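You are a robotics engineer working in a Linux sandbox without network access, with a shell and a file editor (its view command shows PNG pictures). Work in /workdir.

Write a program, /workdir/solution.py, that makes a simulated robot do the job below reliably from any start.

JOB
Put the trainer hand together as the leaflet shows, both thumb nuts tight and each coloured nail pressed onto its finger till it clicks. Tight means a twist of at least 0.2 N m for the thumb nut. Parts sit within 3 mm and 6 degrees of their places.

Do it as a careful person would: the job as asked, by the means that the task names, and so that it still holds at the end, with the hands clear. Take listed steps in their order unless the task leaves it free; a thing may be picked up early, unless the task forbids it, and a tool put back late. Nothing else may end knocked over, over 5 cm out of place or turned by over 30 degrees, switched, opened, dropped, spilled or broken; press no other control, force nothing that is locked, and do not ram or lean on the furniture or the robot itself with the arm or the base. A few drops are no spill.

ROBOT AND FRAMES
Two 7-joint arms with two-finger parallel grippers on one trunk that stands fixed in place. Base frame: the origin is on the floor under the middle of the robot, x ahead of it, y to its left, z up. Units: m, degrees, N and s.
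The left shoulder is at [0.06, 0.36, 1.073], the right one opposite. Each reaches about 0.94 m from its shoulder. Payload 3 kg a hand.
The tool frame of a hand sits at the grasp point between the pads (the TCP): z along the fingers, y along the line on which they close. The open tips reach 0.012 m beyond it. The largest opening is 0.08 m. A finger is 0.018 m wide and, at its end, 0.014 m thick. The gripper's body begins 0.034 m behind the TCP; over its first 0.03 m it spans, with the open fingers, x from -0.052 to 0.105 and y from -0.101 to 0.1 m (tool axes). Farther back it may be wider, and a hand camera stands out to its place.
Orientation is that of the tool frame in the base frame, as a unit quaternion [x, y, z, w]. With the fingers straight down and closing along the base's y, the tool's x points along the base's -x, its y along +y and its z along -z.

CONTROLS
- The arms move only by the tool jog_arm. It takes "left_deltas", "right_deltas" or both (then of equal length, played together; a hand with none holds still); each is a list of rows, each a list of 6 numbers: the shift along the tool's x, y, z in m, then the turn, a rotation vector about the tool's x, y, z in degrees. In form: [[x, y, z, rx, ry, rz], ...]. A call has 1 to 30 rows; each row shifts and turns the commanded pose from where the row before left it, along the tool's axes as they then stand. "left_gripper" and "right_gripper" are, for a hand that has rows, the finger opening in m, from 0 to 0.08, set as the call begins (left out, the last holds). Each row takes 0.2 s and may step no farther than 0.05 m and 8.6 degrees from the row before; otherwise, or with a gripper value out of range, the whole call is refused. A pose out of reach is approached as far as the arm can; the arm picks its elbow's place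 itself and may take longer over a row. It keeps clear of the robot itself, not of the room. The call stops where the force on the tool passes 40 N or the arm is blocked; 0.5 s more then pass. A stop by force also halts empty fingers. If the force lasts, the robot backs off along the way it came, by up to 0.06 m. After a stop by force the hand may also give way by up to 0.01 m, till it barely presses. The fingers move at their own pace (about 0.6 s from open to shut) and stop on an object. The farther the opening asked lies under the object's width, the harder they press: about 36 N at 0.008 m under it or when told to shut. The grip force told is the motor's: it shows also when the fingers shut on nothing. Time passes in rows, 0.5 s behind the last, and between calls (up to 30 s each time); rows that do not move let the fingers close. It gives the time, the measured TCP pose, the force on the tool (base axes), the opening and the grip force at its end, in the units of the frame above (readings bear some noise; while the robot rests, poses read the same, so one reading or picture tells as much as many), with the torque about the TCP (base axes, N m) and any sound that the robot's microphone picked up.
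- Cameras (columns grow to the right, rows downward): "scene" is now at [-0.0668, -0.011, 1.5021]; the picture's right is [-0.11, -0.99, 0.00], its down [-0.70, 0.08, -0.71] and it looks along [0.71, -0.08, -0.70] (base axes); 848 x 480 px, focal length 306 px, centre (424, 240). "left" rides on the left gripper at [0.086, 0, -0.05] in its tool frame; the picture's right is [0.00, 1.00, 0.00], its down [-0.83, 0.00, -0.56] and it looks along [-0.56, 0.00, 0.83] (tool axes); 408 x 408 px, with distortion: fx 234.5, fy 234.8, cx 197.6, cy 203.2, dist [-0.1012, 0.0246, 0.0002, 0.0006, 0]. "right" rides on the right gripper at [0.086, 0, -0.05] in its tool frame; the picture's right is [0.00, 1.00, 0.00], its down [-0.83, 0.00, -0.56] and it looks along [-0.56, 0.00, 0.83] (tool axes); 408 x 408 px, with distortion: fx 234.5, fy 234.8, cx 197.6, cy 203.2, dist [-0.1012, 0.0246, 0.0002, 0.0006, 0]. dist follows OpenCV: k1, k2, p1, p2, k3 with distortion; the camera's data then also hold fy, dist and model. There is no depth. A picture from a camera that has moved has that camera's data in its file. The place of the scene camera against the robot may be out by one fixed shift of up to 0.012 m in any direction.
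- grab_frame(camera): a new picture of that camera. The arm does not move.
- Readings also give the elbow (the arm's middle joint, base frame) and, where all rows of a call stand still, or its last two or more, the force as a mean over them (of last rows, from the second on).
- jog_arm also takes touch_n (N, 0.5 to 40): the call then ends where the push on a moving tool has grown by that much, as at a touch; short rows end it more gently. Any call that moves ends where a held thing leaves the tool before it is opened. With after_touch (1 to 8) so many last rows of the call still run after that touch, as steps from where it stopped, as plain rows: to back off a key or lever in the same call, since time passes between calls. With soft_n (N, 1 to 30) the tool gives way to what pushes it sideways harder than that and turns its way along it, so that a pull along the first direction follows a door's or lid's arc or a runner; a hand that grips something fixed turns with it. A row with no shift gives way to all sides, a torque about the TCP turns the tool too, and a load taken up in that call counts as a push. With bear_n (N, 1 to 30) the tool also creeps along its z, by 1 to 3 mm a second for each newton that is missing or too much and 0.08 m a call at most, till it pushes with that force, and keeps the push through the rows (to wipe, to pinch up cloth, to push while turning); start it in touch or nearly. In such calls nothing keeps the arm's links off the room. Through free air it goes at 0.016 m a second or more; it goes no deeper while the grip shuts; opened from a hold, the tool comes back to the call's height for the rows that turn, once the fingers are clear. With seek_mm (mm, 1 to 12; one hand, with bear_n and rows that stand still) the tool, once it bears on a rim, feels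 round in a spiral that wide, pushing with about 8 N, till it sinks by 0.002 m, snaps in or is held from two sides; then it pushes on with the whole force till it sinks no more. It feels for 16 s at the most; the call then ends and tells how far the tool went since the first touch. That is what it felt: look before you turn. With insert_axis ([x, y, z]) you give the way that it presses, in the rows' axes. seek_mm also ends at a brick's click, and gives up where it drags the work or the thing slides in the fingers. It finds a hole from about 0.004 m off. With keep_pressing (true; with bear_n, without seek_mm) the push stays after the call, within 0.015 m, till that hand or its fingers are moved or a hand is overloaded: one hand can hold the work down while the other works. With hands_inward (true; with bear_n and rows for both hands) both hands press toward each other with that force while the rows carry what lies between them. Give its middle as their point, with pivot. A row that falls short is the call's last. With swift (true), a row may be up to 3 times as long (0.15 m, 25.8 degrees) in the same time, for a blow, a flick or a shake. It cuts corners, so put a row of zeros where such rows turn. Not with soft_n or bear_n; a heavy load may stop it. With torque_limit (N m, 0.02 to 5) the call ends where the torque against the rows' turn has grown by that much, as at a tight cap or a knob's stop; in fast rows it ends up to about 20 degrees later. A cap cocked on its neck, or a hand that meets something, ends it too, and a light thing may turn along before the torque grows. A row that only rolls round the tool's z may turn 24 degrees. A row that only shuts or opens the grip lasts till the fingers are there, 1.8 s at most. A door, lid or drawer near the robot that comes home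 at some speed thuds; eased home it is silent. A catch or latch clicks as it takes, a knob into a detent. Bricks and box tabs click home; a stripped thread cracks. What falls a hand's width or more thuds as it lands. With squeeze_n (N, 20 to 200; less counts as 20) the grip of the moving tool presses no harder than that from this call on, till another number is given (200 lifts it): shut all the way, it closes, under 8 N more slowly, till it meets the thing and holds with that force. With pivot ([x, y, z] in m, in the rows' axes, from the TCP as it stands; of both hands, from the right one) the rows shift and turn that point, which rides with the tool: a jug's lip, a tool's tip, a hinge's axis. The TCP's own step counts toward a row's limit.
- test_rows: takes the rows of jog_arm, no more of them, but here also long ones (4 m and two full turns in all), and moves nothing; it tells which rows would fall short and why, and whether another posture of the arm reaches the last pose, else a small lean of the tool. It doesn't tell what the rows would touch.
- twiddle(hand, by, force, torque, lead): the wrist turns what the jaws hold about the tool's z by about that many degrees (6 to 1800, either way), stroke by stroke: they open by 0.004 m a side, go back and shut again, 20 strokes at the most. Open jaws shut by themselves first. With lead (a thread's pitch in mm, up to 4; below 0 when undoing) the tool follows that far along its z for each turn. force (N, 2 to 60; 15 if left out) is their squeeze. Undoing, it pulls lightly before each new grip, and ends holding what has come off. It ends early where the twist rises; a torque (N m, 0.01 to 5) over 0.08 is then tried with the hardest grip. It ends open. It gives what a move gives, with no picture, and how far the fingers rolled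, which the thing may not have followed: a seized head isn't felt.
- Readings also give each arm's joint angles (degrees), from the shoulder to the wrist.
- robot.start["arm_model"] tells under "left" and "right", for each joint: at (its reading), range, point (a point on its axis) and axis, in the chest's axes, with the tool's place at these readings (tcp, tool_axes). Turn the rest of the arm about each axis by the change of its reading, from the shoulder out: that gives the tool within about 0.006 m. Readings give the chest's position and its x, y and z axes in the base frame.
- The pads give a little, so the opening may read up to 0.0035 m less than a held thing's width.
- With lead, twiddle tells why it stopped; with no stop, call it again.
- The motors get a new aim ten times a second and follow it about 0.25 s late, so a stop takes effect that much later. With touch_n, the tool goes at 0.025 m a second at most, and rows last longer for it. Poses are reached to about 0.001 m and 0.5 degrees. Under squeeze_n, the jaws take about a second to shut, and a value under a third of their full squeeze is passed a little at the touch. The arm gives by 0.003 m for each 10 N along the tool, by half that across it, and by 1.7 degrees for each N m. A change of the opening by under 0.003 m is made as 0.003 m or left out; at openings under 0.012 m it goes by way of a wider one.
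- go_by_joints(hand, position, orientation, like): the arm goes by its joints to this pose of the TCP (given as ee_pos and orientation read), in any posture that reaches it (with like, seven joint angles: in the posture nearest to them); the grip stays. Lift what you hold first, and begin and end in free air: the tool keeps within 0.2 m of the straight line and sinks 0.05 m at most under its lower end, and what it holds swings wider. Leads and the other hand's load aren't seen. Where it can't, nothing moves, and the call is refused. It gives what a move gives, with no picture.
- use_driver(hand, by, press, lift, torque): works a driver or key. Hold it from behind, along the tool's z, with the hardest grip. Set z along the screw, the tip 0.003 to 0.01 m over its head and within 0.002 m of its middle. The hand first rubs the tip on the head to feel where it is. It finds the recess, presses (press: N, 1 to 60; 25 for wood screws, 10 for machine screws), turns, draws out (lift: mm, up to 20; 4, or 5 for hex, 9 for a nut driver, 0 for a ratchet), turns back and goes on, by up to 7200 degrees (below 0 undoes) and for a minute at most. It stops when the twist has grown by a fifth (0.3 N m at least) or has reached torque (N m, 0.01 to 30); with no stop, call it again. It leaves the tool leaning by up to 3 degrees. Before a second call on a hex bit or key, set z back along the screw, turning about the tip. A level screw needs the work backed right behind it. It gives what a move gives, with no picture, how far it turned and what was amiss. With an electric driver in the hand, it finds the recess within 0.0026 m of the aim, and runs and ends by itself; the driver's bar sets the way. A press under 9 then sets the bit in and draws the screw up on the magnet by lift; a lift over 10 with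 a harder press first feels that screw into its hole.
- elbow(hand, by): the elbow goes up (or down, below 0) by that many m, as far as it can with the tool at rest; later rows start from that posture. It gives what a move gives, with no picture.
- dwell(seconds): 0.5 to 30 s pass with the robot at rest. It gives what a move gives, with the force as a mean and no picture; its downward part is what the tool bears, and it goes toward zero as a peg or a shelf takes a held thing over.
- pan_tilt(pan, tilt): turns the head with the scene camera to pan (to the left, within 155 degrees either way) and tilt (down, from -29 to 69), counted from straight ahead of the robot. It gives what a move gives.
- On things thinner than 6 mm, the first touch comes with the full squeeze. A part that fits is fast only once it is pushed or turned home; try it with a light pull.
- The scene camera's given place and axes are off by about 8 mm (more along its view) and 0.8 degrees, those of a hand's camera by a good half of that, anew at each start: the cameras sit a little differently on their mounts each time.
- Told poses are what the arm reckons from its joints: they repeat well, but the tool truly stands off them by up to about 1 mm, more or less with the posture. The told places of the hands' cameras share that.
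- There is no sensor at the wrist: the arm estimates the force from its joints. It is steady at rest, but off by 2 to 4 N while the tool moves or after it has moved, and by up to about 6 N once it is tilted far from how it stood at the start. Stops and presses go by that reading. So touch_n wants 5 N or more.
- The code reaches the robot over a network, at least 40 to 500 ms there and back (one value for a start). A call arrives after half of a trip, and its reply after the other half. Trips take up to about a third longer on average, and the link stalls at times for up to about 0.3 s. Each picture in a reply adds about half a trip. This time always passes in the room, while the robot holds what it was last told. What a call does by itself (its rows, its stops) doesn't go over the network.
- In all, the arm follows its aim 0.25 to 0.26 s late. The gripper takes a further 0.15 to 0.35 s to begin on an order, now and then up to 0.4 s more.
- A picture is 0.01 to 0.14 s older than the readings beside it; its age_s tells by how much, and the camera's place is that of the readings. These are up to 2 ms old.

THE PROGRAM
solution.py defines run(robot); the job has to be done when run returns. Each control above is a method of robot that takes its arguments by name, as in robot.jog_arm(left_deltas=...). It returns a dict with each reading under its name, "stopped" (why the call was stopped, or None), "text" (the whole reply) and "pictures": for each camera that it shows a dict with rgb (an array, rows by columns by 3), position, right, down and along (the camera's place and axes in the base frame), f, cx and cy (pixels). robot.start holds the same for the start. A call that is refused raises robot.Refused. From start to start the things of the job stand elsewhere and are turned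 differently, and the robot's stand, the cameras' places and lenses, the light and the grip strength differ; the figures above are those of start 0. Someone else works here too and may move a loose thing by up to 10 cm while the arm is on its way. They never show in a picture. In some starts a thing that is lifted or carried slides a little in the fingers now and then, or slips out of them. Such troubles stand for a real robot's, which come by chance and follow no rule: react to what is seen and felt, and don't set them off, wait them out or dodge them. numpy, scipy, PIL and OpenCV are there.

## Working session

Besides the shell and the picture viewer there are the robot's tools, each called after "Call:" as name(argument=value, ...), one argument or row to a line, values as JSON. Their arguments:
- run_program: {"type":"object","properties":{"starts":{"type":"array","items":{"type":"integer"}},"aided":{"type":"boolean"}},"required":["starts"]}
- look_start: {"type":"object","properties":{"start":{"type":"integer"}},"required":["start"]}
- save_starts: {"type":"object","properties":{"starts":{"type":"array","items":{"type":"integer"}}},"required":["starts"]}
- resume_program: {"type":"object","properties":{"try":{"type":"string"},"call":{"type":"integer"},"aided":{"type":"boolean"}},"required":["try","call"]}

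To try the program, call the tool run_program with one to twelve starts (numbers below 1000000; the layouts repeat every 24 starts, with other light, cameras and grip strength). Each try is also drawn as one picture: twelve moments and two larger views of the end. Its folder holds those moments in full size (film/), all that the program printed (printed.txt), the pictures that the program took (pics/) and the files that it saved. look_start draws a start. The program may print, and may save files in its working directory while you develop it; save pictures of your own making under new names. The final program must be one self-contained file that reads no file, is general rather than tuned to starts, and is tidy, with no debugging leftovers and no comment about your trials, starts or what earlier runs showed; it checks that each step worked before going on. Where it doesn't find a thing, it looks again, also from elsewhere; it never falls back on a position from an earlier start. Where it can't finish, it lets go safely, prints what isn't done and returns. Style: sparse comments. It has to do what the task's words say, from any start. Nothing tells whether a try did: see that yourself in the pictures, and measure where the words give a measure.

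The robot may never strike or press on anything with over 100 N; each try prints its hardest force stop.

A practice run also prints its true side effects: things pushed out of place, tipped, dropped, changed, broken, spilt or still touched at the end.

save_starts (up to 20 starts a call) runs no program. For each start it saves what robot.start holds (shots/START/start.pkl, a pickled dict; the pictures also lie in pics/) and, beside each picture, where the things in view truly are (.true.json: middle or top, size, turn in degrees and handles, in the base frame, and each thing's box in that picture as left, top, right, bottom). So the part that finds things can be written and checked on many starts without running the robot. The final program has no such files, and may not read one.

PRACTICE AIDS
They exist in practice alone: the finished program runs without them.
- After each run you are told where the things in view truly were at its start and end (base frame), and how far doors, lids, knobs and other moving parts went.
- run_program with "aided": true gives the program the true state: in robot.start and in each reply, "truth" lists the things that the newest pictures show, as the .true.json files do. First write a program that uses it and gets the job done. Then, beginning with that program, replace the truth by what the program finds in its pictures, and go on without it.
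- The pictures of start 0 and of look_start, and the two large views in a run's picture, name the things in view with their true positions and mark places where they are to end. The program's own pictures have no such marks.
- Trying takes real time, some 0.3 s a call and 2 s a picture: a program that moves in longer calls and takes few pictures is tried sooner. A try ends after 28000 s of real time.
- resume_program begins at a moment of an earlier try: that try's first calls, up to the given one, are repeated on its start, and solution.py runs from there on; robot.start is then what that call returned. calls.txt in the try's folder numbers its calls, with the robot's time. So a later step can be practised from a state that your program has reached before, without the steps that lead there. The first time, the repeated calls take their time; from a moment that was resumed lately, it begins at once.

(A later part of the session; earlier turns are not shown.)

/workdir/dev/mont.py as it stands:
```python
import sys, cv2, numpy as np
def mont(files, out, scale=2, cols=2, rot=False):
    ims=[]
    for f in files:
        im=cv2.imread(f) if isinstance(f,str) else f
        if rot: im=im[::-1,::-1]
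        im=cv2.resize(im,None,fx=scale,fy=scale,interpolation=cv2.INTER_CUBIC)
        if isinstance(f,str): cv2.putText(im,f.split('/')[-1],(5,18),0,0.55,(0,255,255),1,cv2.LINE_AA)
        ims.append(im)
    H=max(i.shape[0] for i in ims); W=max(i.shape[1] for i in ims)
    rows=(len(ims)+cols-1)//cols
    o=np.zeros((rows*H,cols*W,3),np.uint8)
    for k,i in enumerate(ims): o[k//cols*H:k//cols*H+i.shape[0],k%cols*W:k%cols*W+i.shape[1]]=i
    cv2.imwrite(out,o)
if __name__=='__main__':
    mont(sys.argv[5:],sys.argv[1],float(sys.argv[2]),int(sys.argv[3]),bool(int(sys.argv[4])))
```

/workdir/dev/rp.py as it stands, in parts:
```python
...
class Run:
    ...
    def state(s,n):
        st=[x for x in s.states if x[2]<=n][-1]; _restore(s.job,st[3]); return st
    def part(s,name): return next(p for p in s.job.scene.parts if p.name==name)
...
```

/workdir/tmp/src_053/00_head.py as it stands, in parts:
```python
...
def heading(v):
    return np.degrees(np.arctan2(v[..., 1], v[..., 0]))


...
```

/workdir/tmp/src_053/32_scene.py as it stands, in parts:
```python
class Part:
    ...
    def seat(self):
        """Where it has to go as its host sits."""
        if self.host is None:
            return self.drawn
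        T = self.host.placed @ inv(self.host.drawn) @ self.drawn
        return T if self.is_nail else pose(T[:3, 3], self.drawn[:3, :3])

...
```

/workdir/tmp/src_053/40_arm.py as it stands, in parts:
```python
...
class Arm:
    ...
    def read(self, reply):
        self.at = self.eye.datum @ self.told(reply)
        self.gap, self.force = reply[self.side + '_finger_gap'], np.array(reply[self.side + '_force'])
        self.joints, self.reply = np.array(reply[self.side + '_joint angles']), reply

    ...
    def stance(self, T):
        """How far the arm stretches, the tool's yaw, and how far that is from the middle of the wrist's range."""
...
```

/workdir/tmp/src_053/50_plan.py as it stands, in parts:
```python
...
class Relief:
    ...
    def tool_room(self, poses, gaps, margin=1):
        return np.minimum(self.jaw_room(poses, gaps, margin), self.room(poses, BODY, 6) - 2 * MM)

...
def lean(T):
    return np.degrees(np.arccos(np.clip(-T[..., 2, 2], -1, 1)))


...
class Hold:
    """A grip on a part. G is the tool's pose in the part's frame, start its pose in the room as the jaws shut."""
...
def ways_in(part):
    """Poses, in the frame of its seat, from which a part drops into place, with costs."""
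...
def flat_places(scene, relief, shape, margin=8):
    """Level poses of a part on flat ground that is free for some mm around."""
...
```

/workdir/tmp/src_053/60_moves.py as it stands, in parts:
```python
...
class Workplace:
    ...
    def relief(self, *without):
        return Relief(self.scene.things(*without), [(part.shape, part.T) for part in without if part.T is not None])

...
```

```bash
cd /workdir && cat dev/sub.py dev/res.py dev/trace.py dev/rp.py; cat tmp/cfg.py; sed -n 1,400p runs/053_start120/trace.txt | cut -c1-220 | tail -50
```

```text
import os; os.chdir('/workdir')
def sub(f,a,b,n=1):
    s=open(f).read(); assert s.count(a)>=1,(f,a); assert n==0 or s.count(a)==1,('many',f,a); open(f,'w').write(s.replace(a,b))
def block(f,a,b,new):
    s=open(f).read(); i=s.index(a); j=s.index(b,i+1) if b else len(s); open(f,'w').write(s[:i]+new+s[j:])
# usage: python3 dev/res.py RUN CALL  -> dev/_state.py (restores the job's state at that call)
import pickle,sys,base64,zlib
d=pickle.load(open(f'/workdir/runs/{sys.argv[1]}/rec.pkl','rb')); n=int(sys.argv[2])
st=[x for x in d['states'] if x[2]<=n][-1]; print(st[:3])
open('/workdir/dev/_state.py','w').write(f"import base64,zlib\n_ST=_pk.loads(zlib.decompress(base64.b64decode({base64.b64encode(zlib.compress(pickle.dumps(st[3])))!r})))\ndef _hook(j): _restore(j,_ST)\nJob.survey=lambda j:None\nJob.draw_base_near=lambda j:None\n")


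# ======== dev tracer
import pickle as _pk, time as _tm, traceback as _tb
_ORIG={'trainer hand base':(12.5,31,-37),'hand cushion':(0,-18.7,-4.8),'trainer palm':(5.7,-17.1,-11),'trainer hand back':(5.7,-17.1,-5.5),'wrist cuff':(0,0,-10.4),'thumb nut':(0,0,-7)}
_SH={'trainer hand base':BASE,'hand cushion':CUSHION,'trainer palm':PALM,'trainer hand back':BACK,'wrist cuff':CUFF,'thumb nut':NUT,'trainer thumb':FINGERS[68,10.2],'trainer medium finger':FINGERS[82,8.75],'trainer long finger':FINGERS[96,8.75],'trainer short finger':FINGERS[66,8.75]}
for _n,_L in (('trainer thumb',68),('trainer medium finger',82),('trainer long finger',96),('trainer short finger',66)): _ORIG[_n]=(-(_L-7.5)/2,0,-7.4)
for _c in NAILS: _ORIG[_c+' trainer nail']=(-4.7,0,-2.8); _SH[_c+' trainer nail']=NAILS[_c]
class _S: f=None; n=0; t=0; truth=[]; rec=[]; depth=0; job=None; fit=None; states=[]
def _say(*a):
    _S.f.write('%4d %5.0f '%(_S.n,_S.t)+' '*_S.depth+' '.join(str(x) for x in a)+'\n'); _S.f.flush()
def _v(x,k=1): return '('+','.join('%.*f'%(k,v) for v in x)+')'
def _vs_truth(shape,T):
    ts=[t for t in _S.truth if _SH.get(t['name']) is shape]
    if not ts: return ''
    if T is None: return 'true '+' '.join(_v(np.array(t['centre'])/MM,0)+'t%d'%t['tilt'] for t in ts)
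    cs=[put(T,-np.array(_ORIG[t['name']])*MM) for t in ts]; k=int(np.argmin([np.linalg.norm(c-t['centre']) for c,t in zip(cs,ts)])); t=ts[k]
    ex=-90 if ('finger' in t['name'] or t['name']=='trainer thumb' or 'nail' in t['name']) else 0
    dy=wrap(heading(T[:3,0])-t['yaw']-ex); dy=0 if shape is NUT else wrap(2*dy)/2 if shape is CUFF else dy
    return 'err'+_v((cs[k]-t['centre'])/MM)+' yaw%.1f tilt %.0f/%d'%(dy,np.degrees(np.arccos(np.clip(T[2,2],-1,1))),t['tilt'])
class _Spy:
    def __init__(s,r): s.r=r; s.start=r.start; s.Refused=r.Refused
    def __getattr__(s,name):
        def call(**k):
            try: r=getattr(s.r,name)(**k)
            except s.r.Refused as e: _say('REFUSED',name,e); raise
            _S.n+=1; _S.t=r.get('time_s',_S.t)
            if r.get('truth') and r.get('pictures'): _S.truth=r['truth']
            _S.rec.append((name,k,{a:({c:{x:y for x,y in p.items() if x!='rgb'} for c,p in b.items()} if a=='pictures' else b) for a,b in r.items() if a!='text'}))
            if r.get('stopped') or r.get('heard') or name=='twiddle':
                h=k.get('hand') or ('left' if 'left_deltas' in k else 'right')
                _say('~',name,{a:b for a,b in k.items() if a in('touch_n','bear_n','by')},str(r.get('stopped')).split('; the commanded')[0].replace('the force on the tool changed by as much as was asked','touch').replace('stopped in ','')[:130],'HEARD '+str(r['heard']) if r.get('heard') else '','F',_v(r[h+'_force'],0),'z%.1f'%(r[h+'_ee_pos'][2]*1000-740),'gap%.1f'%(r[h+'_finger_gap']*1000),[b for a,b in r.items() if 'went' in a or 'rolled' in a])
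            return r
        return call
_fit_init=Fit.__init__
def _init(s,*a,**k): _fit_init(s,*a,**k); _S.fit=s; _S.fits.append(s)
_S.fits=[]; Fit.__init__=_init
def _state(j):
    sc=j.scene
    return dict(edge=sc.edge,base=sc.base,boards=[sc.boards[b] for b in BOARDS],parts=[(p.T,p.last,p.mounted,list(p.tried),p.placed,p.fast) for p in sc.parts],eyes=[(a.eye.on_tool,a.eye.mount,a.eye.datum,a.eye.white) for a in j.arms],aims=[a.aim for a in j.arms],shoulders=[a.shoulder for a in j.arms],active=j.arms.index(j.active))
def _hold(h): return '%s %s G%s lean%.0f/%.0f open%.0f room%.1f c%.1f%s'%(h.part.name,h.arm.side[0],_v(h.G[:3,3]/MM,0),lean(h.start) if h.start is not None else -1,lean(h.G),(h.opening-h.width)/MM,h.room/MM,h.cost,'' if h.square else ' unsquare')
def _wrap(name,pre=None,post=None):
    old=getattr(Job,name)
    def new(j,*a,**k):
        if name in('mount','inspect','pick','look_in_hand','bring','put_down','track_host'): _S.states.append((name,getattr(a[0],'name',None) or a[0].part.name,_S.n,_state(j),getattr(a[0],'G',None)))
        c=pre(j,*a) if pre else None
        if isinstance(c,str): _say(name,c)
        _S.depth+=1; _S.fits=[]
        try: r=old(j,*a,**k)
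        except Exception as e: _S.depth-=1; _say(name,'!!',type(e).__name__,e); raise
        _S.depth-=1
        if post: _say(name,post(j,r,c,*a))
        return r
    setattr(Job,name,new)
def _insp(j,r,c,p,*a):
    f=[f for f in _S.fits if f.T is p.T] or sorted([f for f in _S.fits if hasattr(f,'merit')],key=lambda f:-f.merit)[:1]
    s='%s %s '%(p.name,r)+('score%.2f n%d area%.0f '%(f[0].score,f[0].count,f[0].area) if f else '')+_vs_truth(p.shape,p.T if r else None)
    if r:
        m=j.misplacement(p)
        riv=[g.merit for g in _S.fits if hasattr(g,'merit') and (g.shape is not p.shape or g.T[:3,2]@p.T[:3,2]<.7)]
        o=inv(j.scene.base@p.seat)@p.T
        s+=' seat(%.1f,%.1f,%.1f,%.1f)'%(m[0]/MM,m[1]/MM,m[2],m[3])+(' rel'+_v(o[:3,3]/MM)+_v(np.degrees(log(o)[3:]))+_nail(j,p) if p.is_nail else '') if m[0]<.02 else ' at'+_v(p.centre/MM,0)+(' gap%.2f'%(f[0].merit-max(riv)) if riv and f else '')
    return s
def _hand(j,r,G,h,v):
    d=log(G@inv(h.G)); f=_S.fits[0]
    return 'score%s n%d moved%s%s '%('/'.join('%.2f'%g.score for g in _S.fits),f.count,_v(d[:3]/MM),_v(np.degrees(d[3:])))+_vs_truth(h.part.shape,h.arm.at@inv(h.G))
_wrap('mount',lambda j,p:p.name)
_wrap('inspect',None,_insp)
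_wrap('pick',lambda j,h:_hold(h))
_wrap('grasp',lambda j,h,T:(_hold(h)+' ' if h.part.mounted or h.part.name=='base' else '')+'look score%.2f n%d corr%s'%(_S.fit.score,_S.fit.count,_v((T[:3,3]-h.start[:3,3])/MM)),lambda j,r,c,h,T:'gap%.1f F%s'%(h.arm.gap/MM,_v(h.arm.force,0)))
_wrap('look_in_hand',lambda j,h,v:h.G,_hand)
_wrap('place',lambda j,h,r:'lift%.1f lean%.0f play%.0f c%.1f'%(r.goal[2,3]/MM,lean(j.scene.base@h.part.seat@r.goal@h.G),r.play/MM,r.cost))
_wrap('thread',lambda j,a,T,h:(_S.fit.score,_S.fit.count,_aim(j,a,T)),lambda j,r,c,a,T,h:'%s off%s F%s | hover base %.2f n%d %s'%(r,_v((a.arm.at[:3,3]-T[:3,3])/MM),_v(a.arm.force,0),*c))
def _tp(t):
    extra=-90 if ('finger' in t['name'] or t['name']=='trainer thumb' or 'nail' in t['name']) else 0
    return pose(t['centre'])@turn(Z,t['yaw']+extra)@flat(*_ORIG[t['name']])
def _true(shape,near):
    ts=[t for t in _S.truth if _SH.get(t['name']) is shape]
    return min(ts,key=lambda t:np.linalg.norm(near-t['centre'])) if ts else None
def _aim(j,h,T):
    # true miss (seat frame) if the tool goes to T, from the truth in the last picture
    p=h.part; seat=j.scene.base@p.seat; mid=put(seat,p.shape.centre); t=_true(p.shape,mid); host=p.host.shape if p.host else BASE; u=_true(host,mid)
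    if t is None or u is None or _S.looked is None: return ''
    goal=_tp(u)@inv(p.host.drawn if p.host else ALONE)@p.drawn
    now=_tp(t)[:3,3]+T[:3,3]-_S.looked[h.arm.side]
    return 'miss'+_v((seat[:3,:3].T@(now-goal[:3,3]))[:2]/MM)
_S.looked={}
_look=Arm.look
def _lk(a): _S.looked[a.side]=a.at[:3,3].copy(); return _look(a)
Arm.look=_lk
def _nail(j,p):
    f=p.host; mid=put(j.scene.base@f.seat,f.shape.centre); t=_true(f.shape,mid); n=_true(p.shape,mid)
    if t is None or n is None: return ''
    N=inv(_tp(t)@inv(f.drawn)@p.drawn)@_tp(n)
    return ' TRUE%s y%.0f t%d%s'%(_v(N[:3,3]/MM),heading(N[:3,0]),n['tilt'],' fast'*p.fast)
_poise=Arm.poise
def _ps(a,T):
    _poise(a,T); _say('poise off%s'%_v((a.at[:3,3]-T[:3,3])/MM),_aim(_S.job,a.load,a.at))
Arm.poise=_ps
def _th(j,r,c,p,v):
    d=inv(c)@p.host.placed; f=_S.fit
    return '%s v%d score%.2f n%d d%s%.1f '%(r,len(v),f.score,f.count,_v((put(d,(inv(p.host.drawn)@p.drawn)[:3,3])-(inv(p.host.drawn)@p.drawn)[:3,3])/MM),heading(d[:3,0]))+_vs_truth(p.host.shape,j.scene.base@p.host.placed)
_wrap('track_host',lambda j,p,v:p.host.placed,_th)
_wrap('take_aim')
def _pr(j,r,c,a,force,free,floor):
    o=put(inv(j.scene.base@a.load.part.seat),(a.at@inv(a.load.G))[:3,3])/MM if a.load else (a.at[:3,3]-(0,0,floor))/MM
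    return 'to%d at%s F%.1f h%.1f'%(force,_v(o),a.force[2]-free,o[2]+.285*(a.force[2]-free))
_wrap('press_home',None,lambda j,r,c,n:str(r))
_wrap('nudge',lambda j,p,n:'%s %s shift%s lean%.0f c%.1f'%(p.name,n.arm.side[0],_v(n.shift/MM,0),lean(n.start),n.cost))
_wrap('track_base',None,lambda j,r,c,v:'%s score%.2f n%d '%(r,_S.fit.score,_S.fit.count)+_vs_truth(BASE,j.scene.base))
_wrap('calibrate',None,lambda j,r,c,v:'%s score%.2f mount%s '%(r,_S.fit.score,_v(v[0].eye.mount[:3,3]/MM))+_vs_truth(BASE,j.scene.base))
_wrap('feel_table',None,lambda j,r,c,a:'%.1f'%(a.eye.datum[2,3]/MM))
_wrap('survey',None,lambda j,r,c:'edge %s missing %s shift %s'%(_v(j.scene.edge,3),[p.name for p in j.scene.parts if p.T is None],_v(base_shift(j.scene,j.arms)/MM,0)))
_wrap('put_down',lambda j,h:_hold(h),lambda j,r,c,h:'at'+_v(h.part.centre/MM,0))
_wrap('hand_over',lambda j,h:'',lambda j,r,c,h:_hold(r))
_wrap('tighten',None,lambda j,r,c,n:str(r))
_wrap('recover',lambda j,*a:'')
_wrap('draw_base_near',None,lambda j,r,c:'rest '+_v(base_shift(j.scene,j.arms)/MM,0))
_unw=Arm.unwind
def _uw(a):
    j0=a.joints; _unw(a); _say('unwind',a.side,_v(j0,0),_v(a.joints,0),_v(a.at[:3,3]/MM,0),a.reply['stopped'])
Arm.unwind=_uw
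_wrap('bring'); _wrap('review'); _wrap('slide_base',lambda j,s:_v(s/MM,0),lambda j,r,c,s:str(r)); _wrap('look_over',lambda j,*a:'')
_job_init=Job.__init__
def _ji(j,r): _job_init(j,r); _S.job=j; _hook(j)
Job.__init__=_ji
def _hook(j): pass
def _restore(j,st):
    sc=j.scene; sc.edge,sc.base=st['edge'],st['base']; sc.boards=dict(zip(BOARDS,st['boards']))
    for p,(T,last,m,tried,*r) in zip(sc.parts,st['parts']):
        p.T,p.last,p.mounted,p.tried=T,last,m,list(tried)
        if r: p.placed,p.fast=r
    for a,e,aim,sh in zip(j.arms,st['eyes'],st['aims'],st['shoulders']): a.eye.on_tool,a.eye.mount,a.eye.datum,a.eye.white=e; a.aim=aim; a.shoulder=sh; a.read(a.reply)
    j.active=j.arms[st['active']]
_run=run
def run(robot):
    _S.f=open('trace.txt','w'); _S.truth=robot.start.get('truth') or []; t0=_tm.process_time()
    if len(robot.start.get('pictures',{}))<3:
        st=robot.dwell(seconds=.5); st['pictures']={h:robot.grab_frame(camera=h)['pictures'][h] for h in ('left','right')}; st['arm_model']={h:{'point':[[.06,y,0]]} for h,y in (('left',.36),('right',-.36))}; robot.start=st
    try: _run(_Spy(robot))
    except Exception: _say(_tb.format_exc()); print(_tb.format_exc()[-400:])
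    finally:
        _pk.dump(dict(start={a:b for a,b in robot.start.items() if a!='text'},rec=_S.rec,states=_S.states),open('rec.pkl','wb'))
        print('sim %.0f s, cpu %.0f s, calls %d'%(_S.t,_tm.process_time()-t0,_S.n))
# helpers to load a traced run
import pickle, glob, sys, time, json, os
src=''.join(open(f).read() for f in sorted(glob.glob('/workdir/src/*.py')))
exec(compile(src,'src','exec'))
_t=open('/workdir/dev/trace.py').read()
exec(_t[:_t.index('class _S:')]); exec(_t[_t.index('def _v(x'):_t.index('class _Spy')]); exec(_t[_t.index('def _restore'):_t.index('_run=run')])
class _S: truth=[]
sys.path.insert(0,'/workdir/dev')
from mont import mont
from PIL import Image
np.set_printoptions(suppress=True,linewidth=200)
def true_pose(t):
    extra=-90 if ('finger' in t['name'] or t['name']=='trainer thumb' or 'nail' in t['name']) else 0
    return pose(t['centre'])@turn(Z,t['yaw']+extra)@flat(*_ORIG[t['name']])
class Run:
    def __init__(s,name):
        s.dir=glob.glob(f'/workdir/runs/{name}')[0]; d=pickle.load(open(s.dir+'/rec.pkl','rb')); s.rec=d['rec']; s.states=d['states']; s.start=d['start']; s.job=Job(s)
        s.shots=[i+1 for i,(n,k,r) in enumerate(s.rec) if n=='grab_frame']
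        s.files=[f for f in sorted(glob.glob(s.dir+'/pics/*.png'),key=lambda f:int(os.path.basename(f).split('_')[0])) if not os.path.basename(f).startswith('000')]
        s.files=s.files[len(s.files)-len(s.shots):]
    def state(s,n):
        st=[x for x in s.states if x[2]<=n][-1]; _restore(s.job,st[3]); return st
    def part(s,name): return next(p for p in s.job.scene.parts if p.name==name)
    def view(s,n):
        _,k,r=s.rec[n-1]; side=k['camera']; arm=s.job.arms[side=='right']; arm.read(s.rec[n-2][2])
        p=dict(r['pictures'][side]); p['rgb']=np.array(Image.open(s.files[s.shots.index(n)]).convert('RGB')); _S.truth=r.get('truth') or []
        v=View(arm.eye,p,arm.gap); v.truth=_S.truth; v.arm=arm; v.at=arm.at; return v
    def shots_after(s,n,k): return [i for i in s.shots if i>n][:k]
def draw(v,things,scale=3,crop=True,held=False,pad=25):
    im=cv2.resize(np.clip(v.rgb,0,255).astype(np.uint8)[...,::-1].copy(),None,fx=scale,fy=scale,interpolation=cv2.INTER_CUBIC); allp=[]
    for shape,T,*col in things:
        M=inv(v.eye.on_tool@v.eye.mount if held else v.camera)@T
        p,_,rim=outline(v,shape,M,1.5)
        if not len(p): continue
        uv=v.pixels(put(M,p)); allp.append(uv)
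        for q in uv: cv2.circle(im,tuple(np.round(((q+.5)*scale-.5)*8).astype(int).tolist()),5,col[0] if col else (0,255,0),-1,cv2.LINE_AA,3)
    if crop and allp:
        a=np.vstack(allp); lo=np.clip(a.min(0)-pad,0,400).astype(int)*scale; hi=np.clip(a.max(0)+pad,8,408).astype(int)*scale
        im=im[lo[1]:max(hi[1],lo[1]+9),lo[0]:max(hi[0],lo[0]+9)]
    return im
def seat_errors(truth):
    b=[t for t in truth if t['name']=='trainer hand base']
    if not b: return {}
    B=true_pose(b[0]); out={}
    for p in Scene().parts:
        for t in truth:
            if _SH.get(t['name']) is p.shape:
                c=put(inv(B@p.seat),t['centre'])+np.array(_ORIG[t['name']])*MM
                if np.linalg.norm(c[:2])<.012 and abs(c[2])<.012:
                    dy=wrap(heading((inv(B@p.seat)@true_pose(t))[:3,0])); dy=0 if p.shape is NUT else wrap(2*dy)/2 if p.shape is CUFF else dy
                    out[p.name]=(c/MM,dy,t['tilt'])
    return out
exec(_t[_t.index('def _tp('):_t.index('def _aim(')])
def _asm(j): j.do_step(j.scene.steps[-2])
Job.assemble=_asm
  48   109   grasp base r G(0,0,32) lean0/0 open12 room5.6 c0.0 look score0.81 n780 corr(-0.5,0.4,-0.0)
  51   113   grasp gap10.0 F(0,-0,1)
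  59   122   track_base True score0.83 n795 err(1.0,0.5,0.0) yaw-0.3 tilt 0/0
  59   122  slide_base True
  59   122  slide_base (-5,0,0)
  59   122  slide_base False
  59   122 draw_base_near rest (-5,0,0)
  59   122 mount cushion
  64   131  inspect cushion True score0.93 n436 area4832 err(0.3,-0.2,-0.1) yaw0.0 tilt 0/0 at(880,118,760) gap0.04
  64   131   nudge cushion l shift(-50,-0,0) lean28 c8.5
  66   141    ~ jog_arm {'touch_n': 5} row 8 (left hand): touch  F (-1,-2,1) z40.3 gap0.0 []
  73   150  inspect cushion False score0.41 n421 area3518 true (857,116,760)t0
  77   155  inspect cushion False score0.44 n465 area4048 true (857,116,760)t0
  85   163  inspect cushion True score0.94 n438 area4841 err(-0.5,-0.7,0.0) yaw0.4 tilt 0/0 at(856,115,760) gap0.04
  89   166   track_base True score0.81 n806 err(1.4,-0.2,0.0) yaw-0.1 tilt 0/0
  89   166   pick cushion l G(0,-22,13) lean15/15 open4 room5.7 c7.3
  91   168    grasp look score0.83 n173 corr(0.2,0.3,0.0)
  94   173    grasp gap52.4 F(1,-2,-1)
  95   175   place lift4.0 lean15 play6 c9.9
  98   178     look_in_hand score0.54/0.55/0.37 n119 moved(-0.5,-0.1,-0.5)(-0.0,0.3,0.5) err(-0.5,0.4,-0.5) yaw0.5 tilt 0/0
 101   182     ~ jog_arm {'touch_n': 7} row 4 (left hand): touch  F (-0,-0,-1) z86.3 gap52.4 []
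 103   189     ~ jog_arm {'bear_n': 8} row 2 (left hand): it sank and bears again, or is held from two sides  F (0,-0,1) z28.3 gap52.6 [[-0.0006, 0.0004, -0.0567]]
 104   190    thread True off(-0.1,-0.1,0.6) F(0,-0,-1) | hover base 0.64 n587 miss(-0.1,2.0)
 111   196   track_base True score0.73 n289 err(1.4,-0.0,0.0) yaw-0.0 tilt 0/0
 111   196  inspect cushion True score0.94 n381 area3894 err(-0.2,0.1,-0.4) yaw-0.4 tilt 0/0 seat(1.0,-0.2,0.3,0.6)
 111   196 mount palm
 116   202  inspect palm True score0.85 n514 area7373 err(-0.1,0.6,-0.4) yaw-0.1 tilt 0/0 at(878,207,765) gap0.57
 116   202   pick palm l G(0,47,17) lean30/30 open12 room5.9 c6.5
 118   209    grasp look score0.78 n226 corr(-0.3,-0.2,0.0)
 121   214    grasp gap51.6 F(-1,-2,1)
 122   216   place lift12.0 lean30 play6 c15.7
 125   220     look_in_hand score0.76/0.79/0.79 n121 moved(0.2,1.4,-4.0)(4.2,-0.0,0.2) err(0.2,-0.7,-1.3) yaw-0.0 tilt 4/3
 125   220    put_down palm l G(-0,47,18) lean30/26 open12 room5.9 c6.5
 125   220    put_down !! Trouble there is no room to put the palm down
 125   220   place !! Trouble there is no room to put the palm down
 125   220  bring !! Trouble there is no room to put the palm down
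 125   220  recover 
 126   222   put_down palm l G(-0,47,18) lean30/26 open12 room5.9 c6.5
 126   222   put_down !! Trouble there is no room to put the palm down
 126   222   recover 
 127   224    put_down palm l G(-0,47,18) lean30/26 open12 room5.9 c6.5
 127   224    put_down !! Trouble there is no room to put the palm down
 127   224    recover 
 128   226     put_down palm l G(-0,47,18) lean30/26 open12 room5.9 c6.5
 128   226     put_down !! Trouble there is no room to put the palm down
 128   226    recover !! Trouble there is no room to put the palm down
 128   226   recover !! Trouble there is no room to put the palm down
 128   226  recover !! Trouble there is no room to put the palm down
 128   226 mount !! Trouble there is no room to put the palm down
 129   232 ~ jog_arm {'touch_n': 7} row 25 (left hand): touch  F (-1,-1,0) z46.2 gap51.6 []
```

```bash
cd /workdir && cat src/00_head.py src/12_parts.py src/40_arm.py
```

```text
"""Assembles the trainer hand: cushion, palm, fingers, back, cuff, thumb nuts, nails."""
import copy
import functools
import itertools
from dataclasses import dataclass

import cv2
import numpy as np
from scipy import ndimage
from scipy.optimize import linear_sum_assignment
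from scipy.spatial import ConvexHull
from scipy.spatial.transform import Rotation

MM = 0.001
X, Y, Z = np.eye(3)
TABLE = 0.74  # the datum for heights; each arm feels how far off it its own readings are


# ---------------------------------------------------------------- poses

def pose(at=(0, 0, 0), rot=None):
    T = np.eye(4)
    T[:3, 3] = at
    if rot is not None:
        T[:3, :3] = rot
    return T


def turn(axis, degrees):
    return pose(rot=Rotation.from_rotvec(np.radians(degrees) * np.asarray(axis, float)).as_matrix())


def inv(T):
    return pose(-T[:3, :3].T @ T[:3, 3], T[:3, :3].T)


def put(T, points):
    return np.asarray(points) @ T[:3, :3].T + T[:3, 3]


def exp(d):
    return pose(d[:3], Rotation.from_rotvec(d[3:]).as_matrix())


def log(T):
    return np.r_[T[:3, 3], Rotation.from_matrix(T[:3, :3]).as_rotvec()]


def apart(A, B):
    """Distance in m and angle in degrees between two poses."""
    d = log(inv(A) @ B)
    return np.linalg.norm(d[:3]), np.degrees(np.linalg.norm(d[3:]))


def unit(v):
    return v / max(np.linalg.norm(v), 1e-12)


def heading(v):
    return np.degrees(np.arctan2(v[..., 1], v[..., 0]))


def wrap(degrees):
    return (degrees + 180) % 360 - 180


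def raised(T, dz):
    return pose((0, 0, dz)) @ T


def flat(x, y, z, yaw=0):
    """A level pose, given in mm and degrees."""
    return pose(np.array([x, y, z]) * MM) @ turn(Z, yaw)


def levelled(T, z):
    return pose((*T[:2, 3], z)) @ turn(Z, heading(T[:3, 0]))


def about(point, T):
    return pose(point) @ T @ pose(-np.asarray(point))


def sigmas(mm, degrees):
    return np.r_[np.ones(3) * np.asarray(mm) * MM, np.radians(np.ones(3) * np.asarray(degrees))]



# ---------------------------------------------------------------- the kit
# Frames: base and plates at the front stud with y toward the wrist, fingers at the eye and nails at the socket
# with x toward the tip; z = 0 is the underside.

STUD_GAP = 56
STUD_TOPS = (69, 74)
CUSHION_Z, PALM_Z, FINGER_Z, BACK_Z, BACK_TOP = 14, 23.7, 33.8, 45, 55.5
PIN_TOP, BED_Z, CUFF_DEPTH, THREAD = 43.2, 10.4, 16.35, 6.5
CRADLE_FROM_TIP, PEG_FROM_TIP, NAIL_FROM_TIP = 18.4, 13.8, 12.6

# The leaflet: pin, heading, length, half width and nail of each finger.
DIGITS = {'thumb': ((-45.9, 3.4), -151, 68, 10.2, 'purple'),
          'little finger': ((33, -32.4), -69, 66, 8.75, 'blue'),
          'middle finger': ((-11, -32.4), -97, 96, 8.75, 'teal'),
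          'index finger': ((-33, -32.4), -111, 82, 8.75, 'red'),
          'ring finger': ((11, -32.4), -83, 82, 8.75, 'yellow')}
ANY_SIDE = (0, 90, 180, -90)


def rod(x, y, radius, z0, z1):
    return prism(circle(radius, (x, y), 12), z0, z1)


def base_shape():
    cradles = []
    for pin, angle, length, half, _ in DIGITS.values():
        T, w = pose((*pin, 0)) @ turn(Z, angle) @ pose((length - CRADLE_FROM_TIP, 0, 0)), half + 3.55
        walls = [(-w, w, 33.7), (-w, 2.35 - w, 40.5), (w - 2.35, w, 40.5)]
        cradles += [put(T, box(-4.6, 4.6, y0, y1, CUSHION_Z, top)) for y0, y1, top in walls]
    studs = [rod(0, y, 2.9, CUSHION_Z, top) for y, top in zip((0, STUD_GAP), STUD_TOPS)]
    return Shape('cradle', cradles, extras=[box(-112, 88, -142, 78, 0, CUSHION_Z)] + studs, rests=(0,))


def board_shape(rails, stands=()):
    extras = [box(-122, 122, y - 2.5, y + 2.5, 8, 15) for y in rails] + [box(x - 4, x + 4, -88, -70, 8, 20) for x in stands]
    return Shape('board', [box(-134, 134, -114.5, 114.5, 0, 8)], extras=extras, rests=(0,))


def plate(height, bevel):
    return [prism(oblong(-26.1, 26.1, 10, 74), 0, height, 7.8, bevel),
            prism([(-26.1, 38), (-54.3, 5), (-38, -39.7), (39.8, -39.7), (43, -2.2), (26.1, 38)], 0, height, 7.8, bevel)]


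def stud_holes(height):
    return [(0, y, z, 3.45, facing) for y in (0, STUD_GAP) for z, facing in ((height, 1), (0, -1))]


def wrist_pinches(z):
    return [(0, y, z, X, 52.2, cost) for y, cost in ((47, 3), (52, 0), (57, 0), (62, 0.6), (68, 4))]


def palm_shape():
    block = [prism(oblong(-25.3, 25.3, 10, 73), 8, 21.2, 3, 1.5),
             prism([(-25.3, 36), (-31.4, 10), (-31.4, -19), (39.1, -19), (39.1, -5), (25.3, 36)], 8, 21.2, 3, 1.5)]
    pins = [rod(*d[0], 2.5, 10, 19.5) for d in DIGITS.values()]
    return Shape('skin', plate(10.2, 2.4) + block, stud_holes(21.2), pins, wrist_pinches(7.5))


def finger_shape(length, half):
    bed = np.vstack([prism(oblong(20, length - 3.5, -half, half), 0, BED_Z, 4.5, 4.4),
                     prism(oblong(20, length, 3.5 - half, half - 3.5), 2.4, BED_Z, 2.6, 2.5)])
    pieces = [prism(circle(7.5), 0, 10.5), box(0, 16, -5.1, 5.1, 0, 10.5), bed,
              prism(oblong(11.7, length - 22, -half, half), -0.2, 14.1, 4.5, 4.4)]
    peg, middle = length - PEG_FROM_TIP, length / 2 - 2
    holes = [(0, 0, 10.5, 3.2, 1), (0, 0, 0, 3.2, -1), (peg, 0, 11.8, 1.9, 1)]
    stations = [(x, abs(x - middle) / 12) for x in middle + np.arange(-28, 29, 7) if 17 < x < length - 14]
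    thick = [(x, cost) for x, cost in stations if x < length - 26]
    pinches = [(x, 0, 7.5, Y, 2 * half, cost) for x, cost in stations] + [(x, 0, 9.6, Y, 2 * half, cost + 3) for x, cost in thick]
    rough = [(x, 0, 7, Z, 14.3, cost) for x, cost in thick]
    rough += [(x, 0, 7, turn(X, angle)[:3, 1], 1.64 * half + 4.8, cost + 4) for x, cost in thick[::2] for angle in (35, -35)]
    rough += [(*put(turn(Z, angle), (-3.5, 0, 6.5)), turn(Z, angle)[:3, 1], 15, 5) for angle in (0, 20, -20)]
    return Shape('skin', pieces, holes, [rod(peg, 0, 1.75, BED_Z, 12.8)], pinches, rough, ANY_SIDE)


def cuff_shape():
    pieces = [box(-29.8, 29.8, -14, 14, 16.35, 20.75), box(-29.8, -27.3, -14, 14, 0, 20.75), box(27.3, 29.8, -14, 14, 0, 20.75)]
    pinches = [(0, 0, 12, X, 59.6, 0), (0, 0, 18.55, Y, 28, 3)]
    return Shape('pink', pieces, [(0, 0, 20.75, 3.6, 1), (0, 0, 16.35, 3.6, -1)], (), pinches, (), ANY_SIDE, (0, 180))


def nut_shape():
    pinches = [(0, 0, 9, turn(Z, angle)[:3, 0], 25.2, 0) for angle in range(0, 180, 15)]
    rough = [(0, 0, 7, Z, 14, 1)] + [(0, 0, 7, closing, 25.2, 4) for _, _, _, closing, _, _ in pinches]
    holes = [(0, 0, 13.5, 3, 1), (0, 0, 13.5, -12.7, 1), (0, 0, 0, 3, -1), (0, 0, 3.8, -12.7, -1)]
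    return Shape('brass', [prism(circle(12.85, n=32), 3.8, 13.5)], holes, [rod(0, 0, 7, 0, 3.8)], pinches,
                 rough, (0, 90, 180), range(0, 360, 30))


def nail_shape(colour):
    stations = [(-10.3, 2.8, 3.1), (-9.5, 4.7, 3.5), (-7, 6.9, 4.6), (-2, 7.5, 5.2), (6, 7.6, 5.5),
                (12, 6.9, 5.4), (16, 5.4, 4.4), (18.4, 3.4, 3.8), (20, 0.9, 3.4)]
    section = [(0.83, 0), (1, 0.3), (1, 0.65), (0.88, 0.85), (0.27, 1)]
    corners = [(x, side * half * y, top * z) for x, half, top in stations for y, z in section for side in (1, -1)]
    pinches = [(-8, 0, 1.8, Y, 15, 6), (2, 0, 1.8, Y, 15.2, 0), (12.5, 0, 1.8, Y, 15.2, 6)]
    rough = [(4, 0, 2.75, Z, 5.5, 0), (4.85, 0, 1.8, X, 30.3, 6)]
    return Shape(colour, [corners], [(-0.9, 0, 0, 2.15, -1)], (), pinches, rough, ANY_SIDE)


BASE = base_shape()
BOARDS = [board_shape((12.5, 83)), board_shape((12, 43.5), range(-100, 101, 50))]
CUSHION = Shape('plum', [prism(oblong(-28, 28, -36.3, 73.7), 0, 9.2, 5.7, 3.4)], stud_holes(9.2),
                pinches=[(0, y, 4.6, X, 56, abs(y - 24) / 20) for y in (-20, 0, 20, 24, 28, 32, 36, 56)])
CRADLE = Shape('cradle', [box(-4.6, 4.6, -12.3, 12.3, CUSHION_Z, 40)], pinches=[(0, 0, 25, X, 9.2, 0)])
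PROBE = Shape(None, [box(-12, 12, -18, 18, 0, 10)])
PALM = palm_shape()
BACK = Shape('skin', plate(10.05, 3.9), stud_holes(10.05), pinches=wrist_pinches(5))
CUFF = cuff_shape()
NUT = nut_shape()
FINGERS = {(length, half): finger_shape(length, half) for _, _, length, half, _ in DIGITS.values()}
NAILS = {d[4]: nail_shape(d[4]) for d in DIGITS.values()}

# ---------------------------------------------------------------- arms

DOWN = pose(rot=np.diag([-1.0, 1, -1]))
STILL = [0.0] * 6
HOME_JOINTS = [0, -10, -10, 144, 0, 45, -10]


class Trouble(Exception):
    """A step went wrong in a way that a new look and a new try may mend."""


class Blocked(Trouble):
    """The jaws met something that wasn't known to be there."""


class Lost(Exception):
    """A part can't be found or can't be taken."""


def tilt_of(T):
    """The rotation vector that leans a downward tool into T's direction."""
    z = T[..., :3, 2]
    axis = np.cross(-Z, z)
    size = np.linalg.norm(axis, axis=-1, keepdims=True)
    return axis / np.maximum(size, 1e-12) * np.arctan2(size, -z[..., 2:])


class Arm:
    """at is the measured pose of the tool, aim the commanded one."""

    def __init__(self, robot, side):
        self.robot, self.side = robot, side
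        self.sign = 1 if side == 'left' else -1
        chest = pose(robot.start['chest position'], np.transpose(robot.start['chest axes']))
        self.shoulder = put(chest, robot.start['arm_model'][side]['point'][0])
        self.home = flat(500, 450 * self.sign, 980) @ DOWN
        self.eye = Eye(inv(self.told(robot.start)) @ camera_pose(robot.start['pictures'][side]))
        self.clicks = 0
        self.read(robot.start)
        self.aim, self.settled, self.load = self.at, 2, None

    def told(self, reply):
        return pose(reply[self.side + '_ee_pos'], Rotation.from_quat(reply[self.side + '_orientation']).as_matrix())

    def read(self, reply):
        self.at = self.eye.datum @ self.told(reply)
        self.gap, self.force = reply[self.side + '_finger_gap'], np.array(reply[self.side + '_force'])
        self.joints, self.reply = np.array(reply[self.side + '_joint angles']), reply

    def call(self, name, **arguments):
        self.read(getattr(self.robot, name)(**arguments))
        self.clicks += 'snap' in str(self.reply.get('heard'))
        return self.reply['stopped']

    def resync(self):
        self.aim, self.settled = self.at, 0

    def stance(self, T):
        """How far the arm stretches, the tool's yaw, and how far that is from the middle of the wrist's range."""
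        z = T[..., :3, 2]
        wrist = T[..., :3, 3] - 0.207 * z - self.shoulder
        along = (wrist * z).sum(-1)
        stretch = np.hypot(along, np.linalg.norm(wrist - along[..., None] * z, axis=-1) - 0.088)
        middle = heading(wrist) - 45 * self.sign
        x = T[..., :3, 0]
        upright = x + (z - Z) * (x[..., 2:] / np.maximum(1 - z[..., 2:], 1e-6))
        twist = wrap(heading(-upright) - middle)
        return stretch, middle + twist, np.abs(twist)

    def reaches(self, T, spare=0.0):
        stretch, _, twist = self.stance(T)
        return (stretch < 0.706 - spare) & (twist < 150)

    def between(self, A, B, step, degrees=8.0):
        """Poses from A to B that turn the wrist the way round that its range allows."""
        a, b = (np.r_[T[:3, 3], tilt_of(T), self.stance(T)[1]] for T in (A, B))
        angle = np.hypot(b[6] - a[6], np.degrees(np.linalg.norm(b[3:6] - a[3:6])))
        angle *= 1 + 0.4 * max(np.linalg.norm(a[3:6]), np.linalg.norm(b[3:6]))
        count = max(1, int(np.ceil(max(np.linalg.norm(b[:3] - a[:3]) / step, angle / degrees))))
        return [exp(s[:6]) @ turn(Z, s[6]) @ DOWN for s in np.linspace(a, b, count + 1)[1:]]

    def rows(self, goals, step):
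        rows, T = [], self.aim
        for goal in goals:
            if rows:
                rows.append(STILL)
            for P in self.between(T, goal, step):
                d = log(inv(T) @ P)
                d[:3] = d[:3].round(4)  # as the robot does
                rows.append([float(v) for v in np.r_[d[:3], np.degrees(d[3:])]])
                T = T @ exp(d)
        return rows

    def jog(self, rows, opening=None, **options):
        if opening is not None:
            options[self.side + '_gripper'] = float(np.clip(opening, 0, 0.08))
        stopped = self.call('jog_arm', **{self.side + '_deltas': rows}, **options)
        for row in rows:
            self.aim = self.aim @ exp(np.r_[row[:3], np.radians(row[3:])])
        if stopped or 'bear_n' in options:
            self.resync()
        if self.load and (self.gap < self.load.width - 0.005 or 'left the tool' in (stopped or '')):
            self.load = None
            raise Trouble('the part slipped out of the grip')
        return stopped

    def go(self, *goals, step=0.045, opening=None, rest=0, **options):
        """Moves through the goals and rests for some rows; tells why it was stopped, if it was."""
        rows = self.rows(goals, step) + [STILL] * rest
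        for first in range(0, len(rows), 30):
            stopped = self.jog(rows[first:first + 30], opening, **options)
            if stopped:
                return stopped
        return None

    def fly(self, *goals, **options):
        """A move that ends in free air, where the measured pose also tells where the commanded one is."""
        slack = 0.006 if self.settled else 0.015
        stopped = self.go(*goals, **options)
        distance, angle = apart(self.aim, self.at)
        if stopped or distance > slack or angle > 4:
            self.resync()
            raise Trouble(f'the {self.side} arm did not get there: {stopped or "it fell short"}')
        self.settled += 1
        self.aim = self.aim @ exp(log(inv(self.aim) @ self.at) / min(self.settled, 8))

    def poise(self, T):
        """Goes to a pose in free air as closely as the arm can."""
        self.fly(T, step=0.008)
        for tolerance in np.linspace(0.3, 0.8, 10) * MM:
            error = T[:3, 3] - self.at[:3, 3]
            if np.linalg.norm(error[:2]) < tolerance:
                return
            self.go(pose(0.25 * error) @ self.aim)

    def unwind(self):
        """Goes home by the joints, as the shoulder winds up over time until it meets its stop."""
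        try:
            self.call('go_by_joints', hand=self.side, position=self.home[:3, 3].tolist(),
                      orientation=Rotation.from_matrix(self.home[:3, :3]).as_quat().tolist(), like=HOME_JOINTS)
        except self.robot.Refused as refusal:
            print(refusal)
        self.resync()

    def set_jaws(self, opening):
        return self.jog([STILL], opening)

    def look(self):
        return View(self.eye, self.robot.grab_frame(camera=self.side)['pictures'][self.side], self.gap)

    def facing(self, rotation, target, distance, sideways=0, upward=6):
        """The tool pose of this rotation whose camera sees the target from that distance, so many degrees off its axis."""
        lens = self.eye.on_tool @ self.eye.mount
        ray = unit(np.r_[np.tan(np.radians([sideways, -upward])), 1])
        return pose(target - rotation[:3, :3] @ put(lens, distance * ray), rotation[:3, :3])
```

```bash
cd /workdir && cat > dev/t51.py <<'EOF'
exec(open('/workdir/dev/rp.py').read())
r=Run('053_start120'); st=r.state(125); print(st[:3]); j=r.job; p=r.part('palm'); G=st[4]
h=Hold(j.arms[0],p,G,0.0522,6.5)
rel=j.relief()
print('base',j.scene.base[:3,3],heading(j.scene.base[:3,0]))
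for w,c in ways_in(p):
    T=j.scene.base@p.seat@w@G
    print(w[2,3],lean(T),h.arm.stance(T),rel.tool_room(T[None],0.0552))
for m in (8,20,4,2):
    pl=flat_places(j.scene,rel,p.shape,m); print(m,len(pl), pl[:5,:3,3])
print({k:(v[:3,3],heading(v[:3,0])) for k,v in j.scene.boards.items()})
for q in j.scene.parts: print(q.name,None if q.T is None else q.centre)
EOF
python3 dev/t51.py; cat src/32_scene.py | sed -n 1,150p
```

```text
('put_down', 'palm', 125)
base [ 0.7704658  -0.04724556  0.74      ] -101.03846259280186
0.0005 25.914046292008702 (np.float64(0.7116027445651797), np.float64(-191.19561958753928), np.float64(115.35280387216409)) [-0.00359427]
0.004 25.914046292008702 (np.float64(0.710921205408422), np.float64(-191.19561958753928), np.float64(115.35280387216409)) [-0.00009427]
0.008 25.914046292008702 (np.float64(0.710162543274873), np.float64(-191.19561958753928), np.float64(115.35280387216409)) [0.00390573]
0.012 25.914046292008702 (np.float64(0.7094255371360252), np.float64(-191.19561958753928), np.float64(115.35280387216409)) [0.00790573]
0.016 25.914046292008702 (np.float64(0.7087102551750825), np.float64(-191.19561958753928), np.float64(115.35280387216409)) [0.01190573]
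0.02 25.914046292008702 (np.float64(0.7080167638495861), np.float64(-191.19561958753928), np.float64(115.35280387216409)) [0.01590573]
8 0 []
20 0 []
4 18 [[0.70715    0.43015426 0.74000001]
 [0.72715    0.43015426 0.74000001]
 [0.74715    0.43015426 0.74000001]
 [0.76715    0.43015426 0.74000001]
 [0.78715    0.43015426 0.74000001]]
2 18 [[0.70715    0.43015426 0.74000001]
 [0.72715    0.43015426 0.74000001]
 [0.74715    0.43015426 0.74000001]
 [0.76715    0.43015426 0.74000001]
 [0.78715    0.43015426 0.74000001]]
{<__main__.Shape object at 0x7f2b27408b90>: (array([0.83163809, 0.2205332 , 0.73997587]), np.float64(-89.88515223024538)), <__main__.Shape object at 0x7f2b27408cd0>: (array([ 0.75898965, -0.32787882,  0.73997048]), np.float64(-89.40585462887132))}
cushion [ 0.78976439 -0.0509106   0.75841588]
palm None
thumb [ 0.78747191 -0.37798451  0.76159142]
little finger [ 0.78698405 -0.32796895  0.76136409]
middle finger [ 0.78773294 -0.27786531  0.76189249]
index finger [ 0.78877183 -0.42799437  0.76150251]
ring finger [ 0.83104216 -0.22273827  0.75871565]
back [0.87858944 0.3082458  0.75991593]
cuff [0.71521954 0.31403407 0.75439865]
front nut [0.72409668 0.14518729 0.75676089]
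rear nut [0.78961734 0.28816708 0.75632881]
purple nail [ 0.67856735 -0.32883331  0.76287966]
blue nail [ 0.6792022  -0.37887353  0.7628059 ]
teal nail [ 0.67747937 -0.22882559  0.76317707]
red nail [ 0.67984318 -0.42881589  0.76287182]
yellow nail [ 0.67796715 -0.27883056  0.76289936]


class Part:
    """drawn is its place by the leaflet and placed where it came to sit, both in the frame of the base.

    entry is how far above its place it meets its stud or pin, host the part that carries that pin.
    T is its pose while it is loose, last where it was when that got lost, fast whether it is screwed or clicked on.
    """

    def __init__(self, name, shape, drawn, entry=0, host=None):
        self.name, self.shape, self.drawn, self.entry, self.host = name, shape, drawn, entry * MM, host
        self.placed, self.T, self.last = drawn, None, None
        self.mounted, self.fast, self.nudged, self.tried = False, False, False, []
        self.is_finger, self.is_nail = shape in FINGERS.values(), shape in NAILS.values()

    def put_at(self, T):
        twin = copy.copy(self)
        twin.T, twin.tried = T, []
        return twin

    @property
    def seat(self):
        """Where it has to go as its host sits."""
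        if self.host is None:
            return self.drawn
        T = self.host.placed @ inv(self.host.drawn) @ self.drawn
        return T if self.is_nail else pose(T[:3, 3], self.drawn[:3, :3])

    @property
    def centre(self):
        return put(self.T, self.shape.centre)

    @property
    def family(self):
        return self.shape.colour, self.is_finger


def kit():
    """The leaflet's steps in their order, each with its parts."""
    def on_studs(name, shape, z, stud=None):
        top = STUD_TOPS[1 if stud is None else stud] - (CUFF_DEPTH if shape is CUFF else 0)
        return Part(name, shape, flat(0, STUD_GAP * (stud or 0), z), top - z)

    palm, fingers, nails = on_studs('palm', PALM, PALM_Z), [], []
    for name, (pin, angle, length, half, colour) in DIGITS.items():
        finger = Part(name, FINGERS[length, half], flat(*pin, FINGER_Z, angle), PIN_TOP - FINGER_Z, palm)
        nails.append(Part(colour + ' nail', NAILS[colour], finger.drawn @ flat(length - NAIL_FROM_TIP, 0, BED_Z + 0.6), 2, finger))
        fingers.append(finger)
    return [[on_studs('cushion', CUSHION, CUSHION_Z)], [palm], fingers,
            [on_studs('back', BACK, BACK_Z)], [on_studs('cuff', CUFF, BACK_TOP - CUFF_DEPTH, 1)],
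            [on_studs('front nut', NUT, BACK_TOP, 0), on_studs('rear nut', NUT, BACK_TOP + 4.4, 1)], nails]


class Scene:
    """What is known of the table and the things on it."""

    def __init__(self):
        self.edge, self.base, self.boards = None, None, {}
        self.steps = kit()
        self.parts = [part for step in self.steps for part in step]

    def assembly(self, *without):
        return [(BASE, ALONE)] + [(part.shape, part.placed) for part in self.parts if part.mounted and part not in without]

    def loose(self, *without):
        return [(part.shape, part.T) for part in self.parts if part.T is not None and not part.mounted and part not in without]

    def things(self, *without):
        built = [] if self.base is None else [(shape, self.base @ seat) for shape, seat in self.assembly(*without)]
        return built + list(self.boards.items()) + self.loose(*without)

    def around(self, point, shape, *without):
        return [(s, T) for s, T in self.things(*without) if s.colour != 'board'
                and np.linalg.norm(put(T, s.centre) - point) < s.radius + shape.radius + 0.02]

    def between_sides(self, y):
        span = np.vstack([put(T, shape.corners) for shape, T in [(BASE, self.base), *self.boards.items()]])[:, 1]
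        return (y > span.min() - 0.125) & (y < span.max() + 0.125)

    def top(self):
        """How likely each cell is to lie on the table."""
        behind_edge = XS[:, None] > (np.polyval(self.edge, YS) - 0.01 if self.edge is not None else 0.55 + 0 * YS)
        return behind_edge * (np.where(self.between_sides(YS), 1, 0.5) if len(self.boards) == 2 else 1)

    def on_table(self, points):
        """Which points lie safely within the table's edges."""
        return (points[..., 0] > np.polyval(self.edge, points[..., 1]) + 0.012) & self.between_sides(points[..., 1])

    def fit_base(self, views, sigma):
        nails = [part for part in self.parts if part.mounted and part.is_nail]
        others = [(nail.shape, self.base @ nail.placed) for nail in nails] + self.loose()
        return Fit(self.assembly(*nails), self.base, views, sigma, CLOSE, others)

    def find_base(self, views):
        members = self.assembly()
        fits = [Fit(members, T, views, sigmas((20, 20, 8), (1, 1, 10)), (14, 10, 7, 5, 3, 2))
                for T in hunt(members, views, [TABLE], [], 4, self.top(), margin=6)]
        best = max(fits, key=lambda fit: fit.score, default=None)
        if best is None or best.score < 0.42:
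            return False
        self.base = levelled(best.T, TABLE)
        return True

    def find_boards(self, views):
        for shape, side in zip(BOARDS, (1, -1)):
            where = self.top() * (side * (YS - self.base[1, 3]) > 0.15)
            for T in hunt([(shape, ALONE)], views, [TABLE], [], 1, where, range(-120, -55, 4), 8):
                near = nearest_views(views, T[:3, 3], 4)
                others = [thing for thing in self.things() if thing[0] not in BOARDS]
                fit = Fit([(shape, ALONE)], T, near, sigmas((20, 20, 0.1), (0.01, 0.01, 10)), (14, 9, 5, 3, 2), others)
                if fit.score > 0.3 or shape not in self.boards:
                    self.boards[shape] = fit.T

    def weigh(self, part, T, centre, views, *without):
        near = nearest_views(views, centre)
        if near:
            fit = examine(part.shape, centre, heading(T[:3, 0]), near, self.around(centre, part.shape, *without), (9, 6, 4, 2.5, 1.8))
            if fit.score > 0.3 and fit.area > 60 and TABLE - 0.004 < put(fit.T, part.shape.centre)[2] < TABLE + 0.1:
                return fit
        return None

    def find_parts(self, views, wanted):
        """Looks for these parts all over the table, large ones first."""
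        for part in wanted:
            part.T = None
        for part in sorted(wanted, key=lambda part: -part.shape.radius):
            yaws = [0] if part.shape is NUT else range(0, 360 if part.shape in (PALM, BACK) else 180, 12)
            heights = TABLE + np.array([0.002, 0.018, 0.042])
            sites = hunt([(part.shape, ALONE)], views, heights, self.things(), 3, self.top(), yaws)
            fits = [self.weigh(part, T, put(T, part.shape.centre), views) for T in sites]
            best = max(filter(None, fits), key=lambda fit: fit.merit, default=None)
            if best:
                part.T = best.T
        for family in {part.family for part in wanted}:
            self.tell_apart([part for part in wanted if part.family == family], views)

    def tell_apart(self, parts, views):
        found = [part for part in parts if part.T is not None]
        if len({part.shape for part in parts}) < 2 or not found:
            return
        fits = [[self.weigh(part, site.T, site.centre, views, site) for site in found] for part in parts]
        for part in parts:
            part.T = None
        for i, j in zip(*linear_sum_assignment([[-fit.merit if fit else 0 for fit in row] for row in fits])):
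            if fits[i][j]:
                parts[i].T = fits[i][j].T
```

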